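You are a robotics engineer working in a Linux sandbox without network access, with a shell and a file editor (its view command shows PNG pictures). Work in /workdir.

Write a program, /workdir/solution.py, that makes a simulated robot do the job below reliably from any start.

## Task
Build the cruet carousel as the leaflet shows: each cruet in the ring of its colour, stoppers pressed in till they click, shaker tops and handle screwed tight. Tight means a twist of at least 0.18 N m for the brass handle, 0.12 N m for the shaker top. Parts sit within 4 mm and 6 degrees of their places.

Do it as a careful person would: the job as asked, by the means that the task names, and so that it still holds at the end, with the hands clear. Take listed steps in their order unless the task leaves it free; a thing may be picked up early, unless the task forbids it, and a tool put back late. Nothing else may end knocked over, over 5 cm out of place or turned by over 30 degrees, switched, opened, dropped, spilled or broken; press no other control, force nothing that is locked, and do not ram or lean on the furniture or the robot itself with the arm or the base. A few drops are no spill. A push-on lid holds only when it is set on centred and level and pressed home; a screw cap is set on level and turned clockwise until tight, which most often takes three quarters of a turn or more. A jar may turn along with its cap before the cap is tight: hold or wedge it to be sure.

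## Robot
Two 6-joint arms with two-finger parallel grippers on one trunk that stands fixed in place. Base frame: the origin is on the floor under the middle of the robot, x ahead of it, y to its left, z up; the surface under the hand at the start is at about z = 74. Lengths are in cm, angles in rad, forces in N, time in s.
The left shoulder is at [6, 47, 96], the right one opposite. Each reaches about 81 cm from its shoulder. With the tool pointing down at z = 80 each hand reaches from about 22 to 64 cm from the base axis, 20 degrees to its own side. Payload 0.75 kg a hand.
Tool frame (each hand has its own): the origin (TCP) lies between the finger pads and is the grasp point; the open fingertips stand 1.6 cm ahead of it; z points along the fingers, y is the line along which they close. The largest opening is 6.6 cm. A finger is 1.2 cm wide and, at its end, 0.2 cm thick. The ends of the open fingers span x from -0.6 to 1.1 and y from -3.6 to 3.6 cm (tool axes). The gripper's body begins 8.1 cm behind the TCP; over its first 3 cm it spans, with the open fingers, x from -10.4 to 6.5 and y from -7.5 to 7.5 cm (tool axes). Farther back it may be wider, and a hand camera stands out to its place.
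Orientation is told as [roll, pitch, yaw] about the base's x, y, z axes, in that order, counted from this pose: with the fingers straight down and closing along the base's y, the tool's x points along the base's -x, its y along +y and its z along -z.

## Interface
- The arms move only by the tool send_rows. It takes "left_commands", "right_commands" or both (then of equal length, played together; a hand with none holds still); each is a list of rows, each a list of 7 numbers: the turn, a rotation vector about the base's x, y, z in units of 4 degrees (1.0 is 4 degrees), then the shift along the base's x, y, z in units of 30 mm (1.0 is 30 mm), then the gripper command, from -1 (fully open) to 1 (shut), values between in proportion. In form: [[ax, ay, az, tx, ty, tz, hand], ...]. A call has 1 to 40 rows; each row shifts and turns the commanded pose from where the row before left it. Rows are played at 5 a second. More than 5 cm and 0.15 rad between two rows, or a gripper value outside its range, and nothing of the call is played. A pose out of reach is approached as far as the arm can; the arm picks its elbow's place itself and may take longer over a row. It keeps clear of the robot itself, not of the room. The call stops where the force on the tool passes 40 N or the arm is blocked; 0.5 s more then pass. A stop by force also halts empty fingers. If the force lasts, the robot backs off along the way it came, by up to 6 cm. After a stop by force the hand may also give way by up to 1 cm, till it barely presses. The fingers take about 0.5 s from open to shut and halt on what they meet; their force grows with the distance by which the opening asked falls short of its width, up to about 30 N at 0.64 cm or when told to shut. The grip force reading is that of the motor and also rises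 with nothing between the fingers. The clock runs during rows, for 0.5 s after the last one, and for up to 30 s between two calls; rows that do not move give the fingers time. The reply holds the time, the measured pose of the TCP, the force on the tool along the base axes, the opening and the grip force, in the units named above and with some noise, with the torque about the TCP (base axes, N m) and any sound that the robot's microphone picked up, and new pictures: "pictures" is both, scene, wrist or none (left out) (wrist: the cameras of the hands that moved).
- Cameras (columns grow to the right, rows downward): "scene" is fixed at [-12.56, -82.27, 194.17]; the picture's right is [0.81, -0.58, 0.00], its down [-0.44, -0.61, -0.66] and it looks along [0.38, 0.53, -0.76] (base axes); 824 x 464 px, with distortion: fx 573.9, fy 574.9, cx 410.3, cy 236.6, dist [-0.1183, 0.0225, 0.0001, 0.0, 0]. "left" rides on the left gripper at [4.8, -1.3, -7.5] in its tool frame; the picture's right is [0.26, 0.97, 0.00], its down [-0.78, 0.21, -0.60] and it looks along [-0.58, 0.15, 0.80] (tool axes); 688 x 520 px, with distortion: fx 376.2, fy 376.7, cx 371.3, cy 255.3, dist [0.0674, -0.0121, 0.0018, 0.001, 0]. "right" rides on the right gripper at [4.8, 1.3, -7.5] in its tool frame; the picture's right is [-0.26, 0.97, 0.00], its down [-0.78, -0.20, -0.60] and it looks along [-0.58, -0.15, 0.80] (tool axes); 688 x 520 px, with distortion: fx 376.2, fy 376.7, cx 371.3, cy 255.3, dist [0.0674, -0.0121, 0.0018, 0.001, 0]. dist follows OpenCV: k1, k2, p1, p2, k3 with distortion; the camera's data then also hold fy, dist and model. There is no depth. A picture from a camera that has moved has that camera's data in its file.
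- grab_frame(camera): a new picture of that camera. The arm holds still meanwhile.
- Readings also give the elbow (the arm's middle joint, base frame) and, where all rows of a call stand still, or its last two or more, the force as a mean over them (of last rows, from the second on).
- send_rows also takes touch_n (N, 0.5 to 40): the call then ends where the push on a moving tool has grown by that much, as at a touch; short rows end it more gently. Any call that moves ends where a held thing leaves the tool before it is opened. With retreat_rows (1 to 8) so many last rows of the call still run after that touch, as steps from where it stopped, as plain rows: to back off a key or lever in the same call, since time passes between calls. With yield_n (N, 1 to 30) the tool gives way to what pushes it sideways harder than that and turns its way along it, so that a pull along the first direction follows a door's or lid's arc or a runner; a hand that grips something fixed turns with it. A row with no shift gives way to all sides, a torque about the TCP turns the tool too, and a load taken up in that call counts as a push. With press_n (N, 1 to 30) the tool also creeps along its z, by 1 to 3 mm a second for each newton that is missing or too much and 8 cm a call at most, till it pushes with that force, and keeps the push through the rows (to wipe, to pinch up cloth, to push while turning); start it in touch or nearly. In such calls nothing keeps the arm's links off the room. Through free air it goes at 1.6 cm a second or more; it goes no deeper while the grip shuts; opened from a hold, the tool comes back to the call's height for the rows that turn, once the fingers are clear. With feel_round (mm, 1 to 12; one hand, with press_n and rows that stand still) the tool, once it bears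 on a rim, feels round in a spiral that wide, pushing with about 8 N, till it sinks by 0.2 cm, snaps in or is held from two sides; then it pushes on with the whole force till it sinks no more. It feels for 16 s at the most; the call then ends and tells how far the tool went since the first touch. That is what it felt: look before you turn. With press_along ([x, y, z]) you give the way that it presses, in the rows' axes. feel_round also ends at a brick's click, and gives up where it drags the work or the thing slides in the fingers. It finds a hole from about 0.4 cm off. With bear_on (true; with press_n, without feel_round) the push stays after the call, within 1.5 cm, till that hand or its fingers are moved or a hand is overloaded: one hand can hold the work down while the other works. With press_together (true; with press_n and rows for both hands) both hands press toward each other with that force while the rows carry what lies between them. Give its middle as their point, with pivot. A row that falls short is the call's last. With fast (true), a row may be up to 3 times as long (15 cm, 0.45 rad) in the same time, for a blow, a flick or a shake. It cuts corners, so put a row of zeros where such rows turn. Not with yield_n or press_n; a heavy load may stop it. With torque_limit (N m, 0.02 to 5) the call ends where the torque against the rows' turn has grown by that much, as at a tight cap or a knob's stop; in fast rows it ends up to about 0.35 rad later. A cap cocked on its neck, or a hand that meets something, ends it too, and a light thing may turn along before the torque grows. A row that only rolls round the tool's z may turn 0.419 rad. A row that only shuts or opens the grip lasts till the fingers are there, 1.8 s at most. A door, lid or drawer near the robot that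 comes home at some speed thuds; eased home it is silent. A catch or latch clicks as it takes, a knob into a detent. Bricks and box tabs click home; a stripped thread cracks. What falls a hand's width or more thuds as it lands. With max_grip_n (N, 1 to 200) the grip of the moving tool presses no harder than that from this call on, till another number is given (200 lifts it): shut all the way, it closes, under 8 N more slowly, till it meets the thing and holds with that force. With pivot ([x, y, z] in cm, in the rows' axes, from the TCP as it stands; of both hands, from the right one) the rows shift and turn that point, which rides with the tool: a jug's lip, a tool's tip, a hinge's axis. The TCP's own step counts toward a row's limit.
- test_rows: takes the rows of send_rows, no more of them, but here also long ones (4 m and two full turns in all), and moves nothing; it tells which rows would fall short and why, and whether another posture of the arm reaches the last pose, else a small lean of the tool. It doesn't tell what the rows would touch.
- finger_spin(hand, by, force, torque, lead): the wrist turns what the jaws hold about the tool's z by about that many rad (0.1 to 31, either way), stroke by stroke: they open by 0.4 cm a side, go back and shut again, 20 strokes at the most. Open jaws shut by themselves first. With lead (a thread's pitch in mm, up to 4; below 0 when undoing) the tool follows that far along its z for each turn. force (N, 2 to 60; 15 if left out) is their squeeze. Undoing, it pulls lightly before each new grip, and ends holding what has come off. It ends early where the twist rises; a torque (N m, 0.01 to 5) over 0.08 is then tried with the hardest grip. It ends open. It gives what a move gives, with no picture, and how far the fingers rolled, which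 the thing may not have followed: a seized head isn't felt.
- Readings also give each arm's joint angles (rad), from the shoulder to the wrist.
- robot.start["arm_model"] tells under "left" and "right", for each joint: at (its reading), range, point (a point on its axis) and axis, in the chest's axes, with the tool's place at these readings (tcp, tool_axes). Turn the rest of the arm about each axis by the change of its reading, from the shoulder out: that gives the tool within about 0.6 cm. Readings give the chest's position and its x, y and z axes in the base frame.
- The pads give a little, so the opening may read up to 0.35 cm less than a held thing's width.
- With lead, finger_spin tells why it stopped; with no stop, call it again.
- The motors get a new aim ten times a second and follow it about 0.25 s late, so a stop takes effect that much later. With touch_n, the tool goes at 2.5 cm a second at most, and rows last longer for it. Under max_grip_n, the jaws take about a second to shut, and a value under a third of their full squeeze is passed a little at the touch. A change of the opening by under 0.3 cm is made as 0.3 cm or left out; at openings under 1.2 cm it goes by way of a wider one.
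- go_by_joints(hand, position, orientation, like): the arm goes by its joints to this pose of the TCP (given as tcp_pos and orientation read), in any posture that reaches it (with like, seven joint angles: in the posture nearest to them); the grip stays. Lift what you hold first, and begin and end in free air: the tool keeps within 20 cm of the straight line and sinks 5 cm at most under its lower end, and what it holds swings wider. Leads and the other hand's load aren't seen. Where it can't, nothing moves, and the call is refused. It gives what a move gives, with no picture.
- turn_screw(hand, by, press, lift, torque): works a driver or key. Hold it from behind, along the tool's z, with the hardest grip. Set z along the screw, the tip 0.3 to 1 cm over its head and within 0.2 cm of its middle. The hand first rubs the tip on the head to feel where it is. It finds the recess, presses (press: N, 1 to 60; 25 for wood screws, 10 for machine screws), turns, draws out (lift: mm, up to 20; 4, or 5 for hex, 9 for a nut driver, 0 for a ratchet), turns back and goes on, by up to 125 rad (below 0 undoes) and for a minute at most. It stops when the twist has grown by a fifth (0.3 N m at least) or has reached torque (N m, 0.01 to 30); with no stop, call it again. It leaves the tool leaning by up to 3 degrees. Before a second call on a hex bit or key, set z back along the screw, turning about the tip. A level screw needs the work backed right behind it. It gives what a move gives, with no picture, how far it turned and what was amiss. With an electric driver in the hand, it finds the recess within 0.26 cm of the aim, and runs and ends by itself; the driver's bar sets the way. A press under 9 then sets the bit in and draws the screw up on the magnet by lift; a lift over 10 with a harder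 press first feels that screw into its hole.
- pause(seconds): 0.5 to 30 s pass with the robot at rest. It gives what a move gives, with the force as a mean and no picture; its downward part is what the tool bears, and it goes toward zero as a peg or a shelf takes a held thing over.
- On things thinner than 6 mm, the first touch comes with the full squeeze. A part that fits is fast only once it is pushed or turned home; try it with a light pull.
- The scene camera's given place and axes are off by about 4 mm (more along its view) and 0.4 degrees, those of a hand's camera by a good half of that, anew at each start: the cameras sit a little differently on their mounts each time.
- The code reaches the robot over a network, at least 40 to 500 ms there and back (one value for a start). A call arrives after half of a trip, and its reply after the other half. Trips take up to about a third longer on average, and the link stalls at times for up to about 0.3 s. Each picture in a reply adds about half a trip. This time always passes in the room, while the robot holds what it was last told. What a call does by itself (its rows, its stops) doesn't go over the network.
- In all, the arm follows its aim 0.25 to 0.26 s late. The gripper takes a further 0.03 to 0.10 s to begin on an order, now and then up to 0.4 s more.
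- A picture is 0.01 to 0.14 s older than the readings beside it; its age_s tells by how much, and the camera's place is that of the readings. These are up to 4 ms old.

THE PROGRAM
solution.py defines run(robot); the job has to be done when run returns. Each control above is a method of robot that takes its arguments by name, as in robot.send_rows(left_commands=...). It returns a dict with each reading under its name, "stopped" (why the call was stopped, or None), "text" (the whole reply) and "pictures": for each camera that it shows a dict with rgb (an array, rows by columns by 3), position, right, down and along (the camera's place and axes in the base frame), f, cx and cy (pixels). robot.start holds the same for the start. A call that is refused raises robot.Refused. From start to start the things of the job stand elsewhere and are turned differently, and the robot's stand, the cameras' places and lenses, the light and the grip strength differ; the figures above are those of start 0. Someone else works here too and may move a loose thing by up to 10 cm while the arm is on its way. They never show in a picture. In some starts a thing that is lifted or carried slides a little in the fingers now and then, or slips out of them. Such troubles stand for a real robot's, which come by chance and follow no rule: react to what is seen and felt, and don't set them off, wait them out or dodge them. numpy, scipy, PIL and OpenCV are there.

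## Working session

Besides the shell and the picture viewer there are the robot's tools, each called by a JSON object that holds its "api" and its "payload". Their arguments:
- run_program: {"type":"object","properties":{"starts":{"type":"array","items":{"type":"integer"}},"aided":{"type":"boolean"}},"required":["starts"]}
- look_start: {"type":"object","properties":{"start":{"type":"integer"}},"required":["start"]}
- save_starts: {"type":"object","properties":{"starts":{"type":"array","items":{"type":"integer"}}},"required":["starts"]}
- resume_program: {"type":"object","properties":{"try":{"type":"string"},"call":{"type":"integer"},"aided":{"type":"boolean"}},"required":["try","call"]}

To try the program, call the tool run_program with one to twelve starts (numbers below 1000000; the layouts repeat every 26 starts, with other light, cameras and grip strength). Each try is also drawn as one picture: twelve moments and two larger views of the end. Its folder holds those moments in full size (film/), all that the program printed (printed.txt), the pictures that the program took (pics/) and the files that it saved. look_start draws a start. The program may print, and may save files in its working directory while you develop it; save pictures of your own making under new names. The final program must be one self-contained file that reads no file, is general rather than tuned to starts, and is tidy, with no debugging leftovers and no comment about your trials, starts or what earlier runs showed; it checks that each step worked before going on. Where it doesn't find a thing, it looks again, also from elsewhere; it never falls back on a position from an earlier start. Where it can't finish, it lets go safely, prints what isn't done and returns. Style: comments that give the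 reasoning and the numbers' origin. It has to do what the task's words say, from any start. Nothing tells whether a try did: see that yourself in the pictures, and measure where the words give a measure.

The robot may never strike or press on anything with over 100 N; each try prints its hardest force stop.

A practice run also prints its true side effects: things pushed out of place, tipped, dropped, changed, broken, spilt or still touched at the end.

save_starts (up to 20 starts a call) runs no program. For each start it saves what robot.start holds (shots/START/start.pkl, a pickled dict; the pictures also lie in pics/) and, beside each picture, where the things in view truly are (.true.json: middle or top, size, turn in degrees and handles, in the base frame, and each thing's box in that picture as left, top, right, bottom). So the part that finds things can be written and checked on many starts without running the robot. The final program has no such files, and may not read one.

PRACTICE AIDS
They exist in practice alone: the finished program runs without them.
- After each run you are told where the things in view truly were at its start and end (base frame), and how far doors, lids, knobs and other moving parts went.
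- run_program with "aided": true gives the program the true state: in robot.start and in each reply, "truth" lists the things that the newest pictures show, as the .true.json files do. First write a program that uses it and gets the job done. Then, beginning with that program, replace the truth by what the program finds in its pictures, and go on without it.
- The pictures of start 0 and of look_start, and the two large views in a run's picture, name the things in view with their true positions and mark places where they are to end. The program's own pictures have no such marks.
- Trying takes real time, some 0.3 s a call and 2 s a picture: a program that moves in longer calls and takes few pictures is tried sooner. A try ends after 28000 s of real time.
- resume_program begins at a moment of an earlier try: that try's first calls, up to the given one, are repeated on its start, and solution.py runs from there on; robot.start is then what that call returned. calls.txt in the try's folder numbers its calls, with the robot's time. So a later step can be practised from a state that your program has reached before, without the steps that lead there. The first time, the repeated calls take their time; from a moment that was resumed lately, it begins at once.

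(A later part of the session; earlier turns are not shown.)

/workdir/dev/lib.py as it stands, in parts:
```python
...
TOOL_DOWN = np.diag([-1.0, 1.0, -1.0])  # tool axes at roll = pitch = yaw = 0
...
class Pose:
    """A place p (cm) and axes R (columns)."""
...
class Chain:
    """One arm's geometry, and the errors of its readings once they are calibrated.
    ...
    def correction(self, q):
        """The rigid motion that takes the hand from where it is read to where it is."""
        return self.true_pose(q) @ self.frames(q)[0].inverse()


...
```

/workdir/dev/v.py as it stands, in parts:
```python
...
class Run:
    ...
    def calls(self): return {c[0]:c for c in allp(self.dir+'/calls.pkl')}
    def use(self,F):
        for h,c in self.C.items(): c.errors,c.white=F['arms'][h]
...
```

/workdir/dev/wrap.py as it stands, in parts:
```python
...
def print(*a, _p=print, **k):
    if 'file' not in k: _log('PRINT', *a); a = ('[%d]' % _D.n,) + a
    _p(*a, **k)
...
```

```bash
cd /workdir/dev; cat > hand.py <<'E'
from v import *
import re
for name in sys.argv[1:]:
  for d in sorted(glob.glob(f'/workdir/runs/{name}*')):
    R=Run(os.path.basename(d))
    if not R.fits: continue
    C=R.calls(); L=open(d+'/log.txt').read().splitlines(); R.use(R.fits[-1]); kind=None; net=0; out=[]
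    def pose(n,side):
        r=C[n][3]; q=np.array(r[side+'_joint angles'])[Chain.JOINTS]
        return R.C[side].correction(q)@Pose(r[side+'_tcp_pos'],Rotation.from_euler('xyz',r[side+'_orientation']).as_matrix()@TOOL_DOWN)
    def foot(n):
        T=[t for t in C[n][3].get('truth') or [] if 'foot' in t['name']]
        return T[0]['yaw'] if T else np.nan
    for l in L:
        m=re.search(r'>screw (\w+)\[(.*?)\]',l)
        if m: kind=m.group(1)
        if kind!='handle': continue
        n=int(l.split()[0]) if l.split() and l.split()[0].isdigit() else 0
        if '.shut' in l: last=first=n; out.append('|')
        m=re.search(r'\.bear (\w) .* f (\d+) w (\S+) tw (\S+)',l)
        if m:
            side={'L':'left','R':'right'}[m.group(1)]; a,b=pose(last,side),pose(n,side)
            dh=(math.degrees(math.atan2(a.R[1,1],a.R[0,1])-math.atan2(b.R[1,1],b.R[0,1]))+20)%360-20
            ds=np.nan_to_num((foot(last)-foot(n)+60)%360-60); net+=dh-ds; last=n
            out.append('%.0f%s:%d'%(net,'/%.0f'%ds if ds else '',100*float(m.group(4))))
        if 'loose False' in l: print(d[14:],' '.join(out[-19:]),'w',w); kind=None
        if m: w=m.group(3)
E
python hand.py 028_ 027_; cat > /tmp/q5.py <<'E'
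from v import *
import collections
R=Run('028_start17'); C=R.calls(); c=collections.Counter()
for n,x in C.items():
    T=x[3].get('truth') or []
    if any('top' in t['name'] or 'handle' in t['name'] for t in T): c[n//50*50]+=1
print(sorted(c.items())); print(collections.Counter(len(x[3].get('truth') or []) for x in C.values()))
E
PYTHONPATH=.:$PYTHONPATH python /tmp/q5.py
```

```text
028_start13 1993:4 2017:4 2042:3 2066:2 2090:3 2094:9 | 2097:4 2121:2 2146:3 2170:1 2194:12 2198:10 2221:28 2225:32 2229:18 2233:24 2237:33 2240:43 w 2.48
028_start14 2039:7 2064:4 2088:3 2092:4 | 2095:0 2120:3 2144:-1 2168:3 2192:9 2215:22 2219:27 2223:30 2227:31 2230/1:37 2234:37 2238:30 2242:25 2246:32 w 2.47
028_start15 | 2097:0 2121:3 2145:5 2168/1:9 2192:13 2196:11 2200:7 2224:20 2228:17 2232:17 2235:26 2239:31 2243:36 2248:28 2252:19 2256:26 2260:30 2263:41 w 2.50
028_start16 1944:5 1968:9 1992:0 2016:2 2041:7 2065:4 2089:3 2093:0 | 2097:8 2121:4 2145:4 2170:8 2192/1:20 2196:22 2200:26 2203:33 2207:38 2211:41 w 2.48
028_start17 2040:5 2064:5 2088:1 2092:3 | 2096:3 2120:4 2144:8 2169:5 2192:16 2196:20 2200:24 2203:31 2207:31 2211:36 2215:33 2220:24 2224:26 2227:44 w 2.49
028_start21 2095:1 | 2099:3 2124:7 2148:3 2172:5 2196:12 2199:16 2203:23 2206:33 2211:29 2215:29 2219:28 2223:26 2227:16 2231:25 2235:22 2239:32 2243:24 w 2.49
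028_start22 1897:3 1921:3 1945:3 1970:6 1994:6 2018:6 2042:7 2066:4 2090:6 2095:0 | 2098:0 2123:3 2147:0 2171:5 2195:10 2218:23 2221:28 2225:41 w 2.50
028_start23 1872:4 1895:2 1920:5 1944:5 1968:3 1992:4 2016:3 2040:1 2064:6 2089:3 2093:0 | 2097:0 2121:1 2145:3 2169:6 2193:8 2215:35 2219:40 w 2.48
028_start25 2035:4 2059:4 2084:4 2088:-1 | 2092:3 2116:4 2140:3 2164:4 2188:9 2211:21 2215:20 2219:26 2223:26 2227:26 2231:24 2235:22 2239:31 2242:43 w 2.48
027_start11 2104:3 2128:4 2152:9 2176:5 2200:11 2204:11 2208:19 2211:27 2214:27 2218:37 2222:37 2226:34 2231:28 2235:24 2239:11 2243:18 2247:16 2251:21 2255:28 w 2.49
027_start12 2074:0 2099:2 2102:0 | 2106:2 2130:5 2154:6 2178:4 2202:18 2206:19 2210:17 2213:32 2217:29 2221:33 2225:34 2229:33 2234:24 2237:34 2241:36 w 2.48
027_start19 2344:21 2347:27 2351:27 2355:29 2359:29 2364:25 2368:10 2372:17 2377:16 2380:21 2384:19 2388:24 2392:17 2396:22 2400:21 2405:16 2408:20 2412:31 2416:33 w 2.52
027_start2 1933/1:5 1957:6 1981:6 2005:6 2029:7 2053:5 2078:5 2102:5 2126:4 2130:0 | 2134:1 2158:3 2182:5 2206:13 2210:13 2213:22 2217:38 2220:41 w 2.50
027_start20 1868:5 1891/1:2 1915/1:8 1939:8 1963:7 1987:11 1991:6 2015:4 2039:5 2064:4 2083:11 | 2086:17 2090:24 2094:26 2098:27 2101:36 2105:39 2109:46 w 2.50
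027_start3 1695:1 1718:4 1743:3 1767:5 1787:0 | 1791:0 1815:2 1840:1 1864:2 1888:8 1912:3 1936/1:8 1960:6 1984:1 2008:3 2032:5 2056:10 2077:53 w 2.48
027_start6 1865:7 1888/1:3 1912:9 1936:6 1961:3 1985:5 2009:3 2033:6 2057:4 2081:3 2086:2 | 2090:3 2114:5 2138:2 2162:4 2186:8 2208/1:34 2212:40 w 2.48
027_start7 1925:3 1949:3 1974:3 1998:5 2022:0 2026:3 | 2030:5 2054:5 2078:3 2102:4 2127:9 2150/1:6 2174:8 2198:10 2221:29 2224:30 2228:35 2232:47 w 2.52
027_start9 2146:-8 2170:-13 2195:-8 | 2198:5 2224:-5 2248:-10 2273:-8 2296:1 2319:14 | 2322:15 2325:25 2329:21 2334:17 2338:19 2341:25 2344:34 2348:44 w 2.49
[(0, 42), (50, 50), (100, 38), (150, 41), (200, 3), (250, 43), (300, 50), (350, 50), (400, 50), (450, 50), (500, 50), (550, 50), (600, 50), (650, 50), (700, 50), (750, 50), (800, 50), (850, 50), (900, 31)]
Counter({16: 930})
```

```bash
cd /workdir; ls; ls dev dev/src 2>/dev/null; ls src 2>/dev/null; wc -l src/* dev/src/* 2>/dev/null
```

```text
__pycache__
dev
pics
runs
shots
solution.py
src
start0
v
dev:
ba0.py
build.sh
cache1.pkl
cache24.pkl
cal0.pkl
cal0b.pkl
cal3.pkl
cal9.pkl
cam0.py
cfg
dev.sh
devrun.py
ed.py
err0.py
err1.py
ex1.py
ex10.py
ex11.py
ex12.py
ex13.py
ex14.py
ex15.py
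ex16.py
ex17.py
ex2.py
ex3.py
ex4.py
ex5.py
ex6.py
ex7.py
ex8.py
ex9.py
ex_lib.py
exlib.py
go.sh
hand.py
heat.py
kin0.py
lg
lib.py
mkcache.py
mock.py
mont.py
prof.py
sf.py
sh.py
src_old1
src_old2
src_old3
stiff.py
stop
t1.py
t10.py
t11.py
t12.py
t13.py
t14.py
t15.py
t16.py
t17.py
t18.py
t19.py
t2.py
t20.py
t21.py
t22.py
t23.py
t24.py
t25.py
t26.py
t27.py
t28.py
t29.py
t3.py
t30.py
t31.py
t32.py
t33.py
t34.py
t4.py
t5.py
t6.py
t7.py
t8.py
t9.py
tools.py
tops.py
tops2.py
tr.py
tr0b.pkl
u1.py
u2.py
u3.py
u4.py
u5.py
u6.py
v.py
w1.py
w2.py
w3.pkl
w3.py
w4.pkl
w4.py
w5.py
w6.py
w7.py
w8.py
w9.py
wrap.py
x1.py
x2.py
x3.py
zz.py
a_kin.py
b_view.py
c_calib.py
d_shape.py
e_parts.py
f_find.py
g_arm.py
h_plan.py
i_work.py
j_scout.py
k_carousel.py
l_hands.py
m_turn.py
z_run.py
   156 src/a_kin.py
   147 src/b_view.py
    95 src/c_calib.py
   327 src/d_shape.py
    60 src/e_parts.py
   262 src/f_find.py
   295 src/g_arm.py
   120 src/h_plan.py
   162 src/i_work.py
   178 src/j_scout.py
   182 src/k_carousel.py
   230 src/l_hands.py
   220 src/m_turn.py
   208 src/z_run.py
  2642 total
```

```bash
cd /workdir; cat src/m_turn.py src/z_run.py
```

```text
STEP = 0.07  # rad between the poses of a turning hand; two of them fit into a row


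class Stroke:
    """One grip's worth of turning: the hand's pose at its start, and the angle about centre that it can go."""

    def __init__(self, merit=-math.inf, arm=None, thing=None, start=None, centre=None, angle=0.0):
        self.merit, self.arm, self.thing = merit, arm, thing
        self.start, self.centre, self.angle = start, centre, angle

    def poses(self):
        return [swung(self.start, self.centre, a) for a in np.linspace(0, self.angle, round(abs(self.angle) / STEP) + 1)]


# A thread runs free, is stiff for its last 30 degrees or so, and then stops dead.
#   pitch: cm a turn.
#   free: the angle (rad) that surely runs free, a little less than the thread's length gives.
#   twist: what the task asks for (N m).
#   pushes: N, while it runs free and after that. A shaker would spin along in its ring, but a push
#     wedges it there, by some 0.013 N m for each newton.
#   higher: the pads creep down under a push. They start this much higher (cm), since fingertips
#     that reach the shaker's shoulder would turn the shaker, not its top.
#   stride, stiff: the steps between two readings of the twist, and the angle to be turned at the twist
#     asked for. The handle stops dead; a shaker creeps along, so its top needs more.
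Thread = collections.namedtuple("Thread", "pitch free twist pushes higher stride stiff")
THREADS = {"handle": Thread(0.14, 26.0, 0.18, (2.0, 2.0), 0.0, 1, 0.55),
           "top": Thread(0.35, 8.4, 0.12, (6.0, 16.0), 0.4, 3, 1.0)}


class Wrench:
    """Turns a gripped part clockwise and feels when it is tight."""

    FRICTION = 0.06  # what the wrist reads while a thread runs free (N m), give or take 0.04

    def __init__(self, thread, seat):
        self.thread, self.seat = thread, seat
        self.free, (self.light, self.push) = thread.free, thread.pushes
        self.stiff = 0.0  # the angle turned at more than the twist asked for

    def felt(self, arm):
        """The twist about the upright, from the last joint alone: the others' friction is far larger."""
        axis = arm.read_pose().R[:, 2]
        return float(np.dot(arm.reading("ft_torque"), axis) / axis[2]) - self.FRICTION

    def descent(self, steps):
        return self.thread.pitch * STEP * steps / (2 * math.pi)

    def note(self, steps):
        self.seat.turned += STEP * steps
        self.seat.proud = max(0.0, self.seat.proud - self.descent(steps))

    def turn(self, arm, poses):
        """One stroke through these poses. Tightening gets a stroke of its own, for the sake of a fresh grip."""
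        # Some 5 mm of creep leave the fingertips 2 mm, their own error, above the shoulder.
        floor, height = poses[0].p[2] - self.seat.proud - 0.48, arm.pose().p[2]
        poses = [Pose([*pose.p[:2], height - self.descent(k)], pose.R) for k, pose in enumerate(poses)]
        if self.seat.turned < self.free:
            self.run_down(arm, poses)
        else:
            self.tighten(arm, poses, floor)

    def run_down(self, arm, poses):
        steps = min(len(poses) - 1, math.ceil((self.free - self.seat.turned) / STEP))
        if arm.bear(poses[steps % 2:steps + 1:2], -UP * self.light, torque_limit=0.4):
            steps = int(np.argmin([np.linalg.norm(pose.R - arm.pose().R) for pose in poses]))
            self.free = 0.0  # the rest has to go by feel
        self.note(steps)

    def tighten(self, arm, poses, floor):
        """Turns on by feel, till the part is tight, the poses are used up or the grip has given way."""
        thread, done, steps = self.thread, 0, 1
        # Fingers that lose their hold on the knurl's flats close a little.
        while steps and self.seat.loose and arm.opening > arm.width - 0.15:
            if arm.bear(poses[done + steps:done:-2][::-1], -UP * self.push):
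                return
            self.note(steps)
            if arm.pose().p[2] < floor:
                self.push *= 0.93  # this hand's grip may be a weak one
                return
            done, twist = done + steps, self.felt(arm)
            self.stiff += STEP * min(steps, thread.stride) * (twist > thread.twist)
            self.seat.loose = self.stiff < thread.stiff and twist < 0.34  # more than that is the dead stop
            steps = min(thread.stride if twist > 0.05 or self.stiff else 6, len(poses) - 1 - done)


class Turner(Hands):
    """Work on parts that are mounted: dragging, turning, screwing and pressing."""

    def hover_over(self, arm, thing, poses, opening):
        """Takes a hand to above the first of the poses at a mounted part; returns how far a new look shifts the part."""
        before = thing.pose.p
        self.bench.watch(arm, thing.middle(), poses[::8] + poses[-1:])
        arm.ask_opening(opening)
        self.bench.travel(arm, self.over(arm, poses[0]))
        views = self.bench.views(arm)
        self.see_carousel(views)
        seat = self.carousel.seats.get(thing)
        if seat and seat.loose:
            if not (self.carousel.measure(views, thing, seat) and seat.holds(thing)):
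                self.carousel.arrange()  # the hand may hide it; if it has gone, the fingers will tell
            thing.pose.p[2] = seat.place(seat.proud)[2]  # the turns made tell this better than the pictures
        return thing.pose.p - before

    def drag(self, place):
        """Slides the bare foot over the table by its spindle."""
        foot = self.carousel.foot
        plan = self.bench.plan(foot, frames_at(place), 6.0)
        if not plan.sound():
            raise Trouble("the foot is out of reach")
        arm, start, end = plan.arm, plan.take @ plan.grip, plan.put @ plan.grip
        shift = self.hover_over(arm, foot, [start, end], open_for("foot"))
        self.close_on(arm, "foot", start.shifted(shift), 30)
        hold = arm.pose().inverse() @ foot.pose
        way = [arm.chain.true_pose(q) for q in arm.way(arm.joints(), arm.must_reach(end), 0.7)]
        arm.bear(way, 7.0 * unit(end.p - start.p))  # the foot's friction, by how far the soft arm trails without this
        foot.pose.p = (arm.pose() @ hold).p
        self.carousel.arrange()
        self.let_go(arm)

    def spin_stroke(self, angle):
        """The best grip, on the rotor's hub or on a cruet, for spinning the rotor by as much of angle as can be."""
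        bench, centre, best = self.bench, self.carousel.foot.pose.p, Stroke()
        angles = np.linspace(0, angle, round(abs(angle) / 0.1) + 1)
        for thing in [part for part in self.carousel.seats if part is self.carousel.rotor or part.kind in CRUETS]:
            posts, own = bench.posts(thing), thing.posts()
            for lean, arm in itertools.product((0.0, 0.15, 0.3, 0.45, 0.6), bench.arms):
                grip = grip_pose(thing.kind, lean)
                for start in [frame @ grip for frame in frames_at(thing.pose.p)]:
                    poses = list(itertools.takewhile(lambda pose: arm.reach_left(pose.shifted(UP * 4.0)) > 0.3,
                                                     (swung(start, centre, a) for a in angles)))
                    merit = abs(angles[len(poses) - 1]) - 1.5 * lean if poses else -math.inf
                    if merit > best.merit + 0.01 and arm.turns_through(poses):
                        clear = hand_gap(start, open_for(thing.kind), posts, own)
                        merit += min(0.0, 3.0 * (clear - 0.7))
                        if merit > best.merit and clear > 0.4:
                            best = Stroke(merit, arm, thing, start, centre, angles[len(poses) - 1])
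        return best

    def bring_round(self, seat, arm):
        """Spins the rotor till a seat faces an arm."""
        for _ in range(5):
            angle = self.carousel.spin_to_face(seat.place(), arm)
            stroke = self.spin_stroke(angle) if abs(angle) > 0.5 else Stroke()
            if abs(stroke.angle) < 0.25:
                return
            shift = self.hover_over(stroke.arm, stroke.thing, stroke.poses(), open_for(stroke.thing.kind))
            # A little higher than for lifting: fingertips that bear on the cage would brake it.
            stroke.start, stroke.centre = stroke.start.shifted(shift + UP * 0.1), self.carousel.foot.pose.p
            self.close_on(stroke.arm, stroke.thing.kind, stroke.start, 30)
            stroke.arm.follow(stroke.poses())
            self.carousel.arrange(stroke.angle)
            self.let_go(stroke.arm)
            self.see_carousel(self.bench.views(stroke.arm))

    def screw_stroke(self, thing):
        """The longest clockwise stroke with the least lean."""
        bench, best = self.bench, Stroke()
        posts, own, opening = bench.posts(thing), thing.posts(), GRIPS[thing.kind][0] + RELEASE
        for lean, arm in itertools.product((0.0, 0.1, 0.2, 0.3, 0.45, 0.6), bench.arms):
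            # It is gripped on the wrist's own axis, which then does nearly all the turning.
            grip = grip_pose(thing.kind, lean, 0.05).shifted(UP * THREADS[thing.kind].higher)
            yaws = arm.bearing(thing.pose.p) - np.arange(-26, 27) * 0.1
            poses = [Pose(thing.pose.p, turn(UP * yaw)) @ grip for yaw in yaws]
            free = [arm.reach_left(pose.shifted(UP * 2.0)) > 0.3 and arm.joints_for(pose) is not None
                    and hand_gap(pose, opening, posts, own) > 0.4 for pose in poses]
            for ok, run in itertools.groupby(zip(free, poses), lambda pair: pair[0]):
                run = [pose for _, pose in run]
                angle = 0.1 * (len(run) - 1)
                merit = min(angle, 3.0) + 0.02 * angle - 3.0 * lean + 0.02 * min(arm.reach_left(run[0]), 5.0)
                if ok and angle > 0.45 and merit > best.merit:
                    best = Stroke(merit, arm, thing, run[0], thing.pose.p, -angle)
        return best

    def screw(self, thing):
        """Turns a part down its thread, stroke by stroke, till it is tight."""
        seat = self.carousel.seats[thing]
        wrench = Wrench(THREADS[thing.kind], seat)
        limit, strokes = seat.turned + 2.0 * wrench.free, 0
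        if thing.kind == "top" and self.screw_stroke(thing).merit < 2.0:
            self.bring_round(seat, min(self.bench.arms, key=lambda a: a.distance(self.carousel.foot.pose.p)))
        while seat.loose:
            strokes += 1
            if seat.turned > limit or strokes > 25:
                raise Trouble("the %s does not get tight" % thing.kind)
            stroke = self.screw_stroke(thing)
            if stroke.arm is None:
                raise Trouble("there is no room to turn the %s" % thing.kind)
            poses = stroke.poses()
            shift = self.hover_over(stroke.arm, thing, poses, GRIPS[thing.kind][0] + RELEASE)
            poses = [pose.shifted(shift) for pose in poses]
            self.close_on(stroke.arm, thing.kind, poses[0], 200)
            wrench.turn(stroke.arm, poses)
            self.let_go(stroke.arm)
        seat.proud = 0.0

    def press(self, thing):
        """Presses a stopper in with the tips of the shut fingers, harder and harder till it clicks."""
        bench, link, best = self.bench, self.bench.link, (-math.inf, None, None)
        for lean, arm in itertools.product((0.0, 0.15, 0.3, 0.45, 0.6), bench.arms):
            R = attitude(0.0, lean)  # a leaning tip bears on its corner
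            grip = Pose(UP * thing.height - R @ [PAD_X + min(3.0 * lean, 0.6), 0.0, TIP_Z], R)
            merit, frame = best_stance(arm, frames_at(thing.pose.p), grip, 0.0, bench.posts(thing), None, 3.0)
            if merit - lean > best[0]:
                best = (merit - lean, arm, frame @ grip)
        _, arm, goal = best
        if arm and not link.clicked:  # it may have clicked as it was set in
            goal = goal.shifted(self.hover_over(arm, thing, [goal], 4.0))
            arm.shut(30)
            arm.line_up(goal.shifted(UP * 0.4), 0.15)
            for force in (10.0, 15.0, 20.0, 25.0):
                if link.clicked or arm.bear([goal], -UP * force):
                    break
            arm.relax()
            bench.rise(arm)
        if not link.clicked:
            raise Trouble("the stopper has not clicked")
        seat = self.carousel.seats[thing]
        link.clicked, seat.loose, seat.proud = False, False, 0.0


# The leaflet's order, after the foot; within a group any order will do.
ORDER = (("cage",), ("ball",), ("platter",), ("collar",), ("handle",), CRUETS, ("lid",), ("stopper",), ("top",))
PATIENCE = 10  # tries without progress, after which the job is given up


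class Job(Turner):
    """The leaflet's steps. What is done next follows from what is seen to be done, so trouble only sets it back."""

    def __init__(self, robot):
        super().__init__(robot)
        self.foot_placed = False
        self.checked = True

    def unmounted(self, kind):
        return [thing for thing in self.bench.things if thing.kind == kind and thing not in self.carousel.seats]

    def missing(self, kinds):
        """A kind for each part of these kinds that is neither mounted nor known to lie somewhere."""
        return [kind for kind in kinds for _ in range(self.carousel.lacks(kind) - len(self.unmounted(kind)))]

    def due(self):
        """The kinds of the parts that may be mounted next."""
        groups = ([kind for kind in kinds if self.carousel.lacks(kind)] for kinds in ORDER)
        return next(filter(None, groups), [])

    def find_parts(self):
        self.scout.take_stock()
        self.carousel.foot, = self.unmounted("foot")
        self.scout.find(self.missing(COUNTS))

    def place_foot(self):
        """Draws the foot to where both arms can work on it, clear of the trays and of what lies about."""
        bench, foot = self.bench, self.carousel.foot
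        # The table ends 3.6 cm before the trays, and the arms' plate needs some distance.
        front = max(33.0, min(tray.border(1.0)[0][:, 0].min() for tray in bench.trays) + 5.5)
        places = np.array([(x, y, TABLE) for x in np.arange(front, 64.0, 0.5) for y in np.arange(-20.0, 20.0, 0.5)])
        ways = foot.pose.p + np.linspace(0.3, 1.0, 4)[:, None, None] * (places - foot.pose.p)
        rooms = [tray.outside(ways) - 0.3 for tray in bench.trays]
        rooms += [thing.away(ways) - thing.radius - 1.0 for thing in bench.things if thing is not foot]
        room = np.min(rooms, axis=(0, 1)) - foot.radius

        def cost(points):
            left, right = (arm.distance(points) for arm in bench.arms)
            # The right arm has most to do; and whichever is nearer should reach the handle without a lean.
            return np.maximum(left, right + 1.0) + 0.3 * np.maximum(np.minimum(left, right), 54.0)

        costs = cost(places) + 0.1 * foot.away(places) + 5.0 * np.maximum(1.5 - room, 0.0)
        if costs.min() < cost(foot.pose.p) - 2.0:
            self.drag(places[costs.argmin()])
            self.checked = False
        self.foot_placed = True

    def best_plan(self, thing, seat):
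        return self.bench.plan(thing, frames_at(seat.place(max(seat.lowest, 0.0))), seat.catches[0] + 2.5)

    def fit_one(self):
        """Mounts whichever of the parts that are due is easiest just now, or sets one up for that."""
        carousel, kinds = self.carousel, self.due()
        if self.missing(kinds):  # what else is missing may lie in the way
            self.scout.find(self.missing(COUNTS))
        things = sorted((thing for kind in kinds for thing in self.unmounted(kind)), key=lambda t: -t.away(carousel.foot.pose.p))
        if not things:
            raise Trouble("a %s can't be found" % kinds[0])
        things = [thing for thing in things if thing.away(carousel.foot.pose.p) < 10.0] or things  # it may block a seat
        nearest = {thing.kind: thing for thing in things if thing.upright()}
        if not nearest:
            return self.set_up(things[-1])
        options = [(self.best_plan(thing, seat), thing, seat) for kind, thing in nearest.items() for seat in carousel.open_seats(kind)]
        plan, thing, seat = max(options, key=lambda option: option[0].merit)
        if carousel.foot.away(seat.place()) > 1.0:
            # Spin the rotor first where that makes the work a good deal easier.
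            arm = plan.arm or min(self.bench.arms, key=lambda a: a.distance(thing.middle()))
            angle = carousel.spin_to_face(seat.place(), arm)
            carousel.arrange(angle)
            gain = self.best_plan(thing, seat).merit - max(plan.merit, -10.0)
            carousel.arrange(-angle)
            if gain > 0.35:
                self.bring_round(seat, arm)
                plan = self.best_plan(thing, seat)
        if not plan.sound():
            return self.set_up(thing)
        self.mount(thing, seat, plan)
        self.checked = self.due() != ["platter"]  # a last look at the balls before it covers them

    def fasten(self):
        thing = next(thing for thing, seat in self.carousel.seats.items() if seat.loose)
        if thing.kind == "stopper":
            self.press(thing)
        else:
            self.screw(thing)
            self.checked = False

    def shows(self, views):
        """Whether the views show the carousel. A platter that has gone missing may have slid down the spindle."""
        for seat in self.carousel.open_seats("platter") if "platter" in self.missing(self.due()) else ():
            platter = Thing("platter", Pose(seat.place()))
            if self.carousel.takes(views, platter, seat):
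                self.bench.things.append(platter)
        return self.carousel.see(views)

    def overview(self):
        """Pictures of the carousel from three sides. If it has been moved, it is searched for."""
        carousel, scout = self.carousel, self.scout
        views = scout.views_around(carousel.foot.pose.p, [(0, 0)] * 3, 30.0)
        if self.shows(views):
            return views
        disc, before = carousel.rotor or carousel.foot, carousel.foot.pose
        for chart in scout.searches(before.p):
            for trial in candidates(chart, disc.kind, Pose(UP * disc.pose.p[2]), scout.free(chart, 5.0, *carousel.parts()), 1):
                carousel.foot.pose = Pose(trial.pose.p, before.R)
                carousel.arrange()
                views = scout.views_around(trial.pose.p, [(0, 0)] * 3, 30.0)
                if self.shows(views):
                    self.foot_placed = bool(carousel.seats)
                    return views
        carousel.foot.pose = before
        carousel.arrange()
        raise Trouble("the carousel can't be found")

    def review(self):
        """Looks the carousel over, and brings the notes on what is mounted up to date."""
        carousel, views = self.carousel, self.overview()
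        if carousel.rotor and carousel.rotor.kind == "platter" and not carousel.rings:
            carousel.read_rings(views)
        hosts = [seat.host for seat in carousel.seats.values()]
        for thing, seat in list(carousel.seats.items()):
            if seat.turned and not seat.loose:  # a third of a centimetre is more than the pictures err by
                seat.loose = carousel.measure(views, thing, seat) and thing.pose.p[2] > seat.place()[2] + 0.33
            trapped = (thing is carousel.rotor or thing in hosts or seat.turned > math.pi
                       or (thing.kind == "collar" and not carousel.lacks("handle"))
                       or (thing.kind == "stopper" and not seat.loose))
            if not (trapped or (carousel.measure(views, thing, seat) and seat.holds(thing))):
                del carousel.seats[thing]
                self.scout.miss(thing)
        # A part that has gone missing may lie in its seat, or askew on it.
        for kind in set(self.missing(self.due())):
            for seat in carousel.open_seats(kind):
                thing = Thing(kind, Pose(seat.place()))
                if self.missing([kind]) and carousel.measure(views, thing, seat) and self.scout.looks_right(thing, views):
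                    self.bench.things.append(thing)
                    if seat.holds(thing):
                        carousel.add(thing, seat)
        carousel.arrange()

    def free_hand(self, arm):
        """Sets down what a hand holds, or notes what it has lost, and lifts it clear."""
        if arm.held and arm.has_lost():
            arm.held.pose = arm.held_pose()
            self.scout.miss(arm.held)
            arm.held = None
        if arm.held:
            self.put_back(arm)
        else:
            self.let_go(arm)

    def steps_left(self):
        """What is still to be done, in order, as (words, action)."""
        carousel = self.carousel
        steps = [("find the parts", self.find_parts)] * (carousel.foot is None)
        steps += [("place the foot", self.place_foot)] * (not self.foot_placed)
        steps += [("fasten the " + thing.kind, self.fasten) for thing, seat in carousel.seats.items() if seat.loose]
        steps += [("mount a " + kind, self.fit_one) for kinds in ORDER for kind in kinds for _ in range(carousel.lacks(kind))]
        return steps

    def advance(self):
        """After trouble, or work that may have shifted something, it looks the carousel over; else it does a step."""
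        if self.checked:
            return self.steps_left()[0][1]()
        for arm in self.bench.arms:
            self.free_hand(arm)
        if self.carousel.foot:
            self.review()
        self.checked = True

    def work(self):
        fewest, idle = math.inf, 0
        while (self.steps_left() or not self.checked) and idle < 2 * PATIENCE:
            try:
                self.advance()
            except Trouble as trouble:
                print("Looking again, since %s." % trouble)
                self.checked = False
            left = len(self.steps_left())
            fewest, idle = min(fewest, left), 0 if left < fewest else idle + 1

    def clear_hand(self, arm):
        """Leaves a hand empty and away from the work, whatever has happened."""
        try:
            self.free_hand(arm)
        except Trouble:  # then its load is lowered right here, till it rests on something
            pose = arm.pose()
            arm.push(pose.shifted(UP * (TRAY + TIP_Z - pose.p[2])), touch_n=12)
            self.let_go(arm)
        self.bench.park(arm)


def run(robot):
    job = Job(robot)
    job.work()
    for arm in job.bench.arms:
        try:
            job.clear_hand(arm)
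        except Trouble as trouble:
            print("The %s hand stays where it is, since %s." % (arm.side, trouble))
    left = [words for words, _ in job.steps_left()] + ["check the result"] * (not job.checked)
    print("Not done: %s." % "; ".join(left) if left else "The carousel is built.")
```

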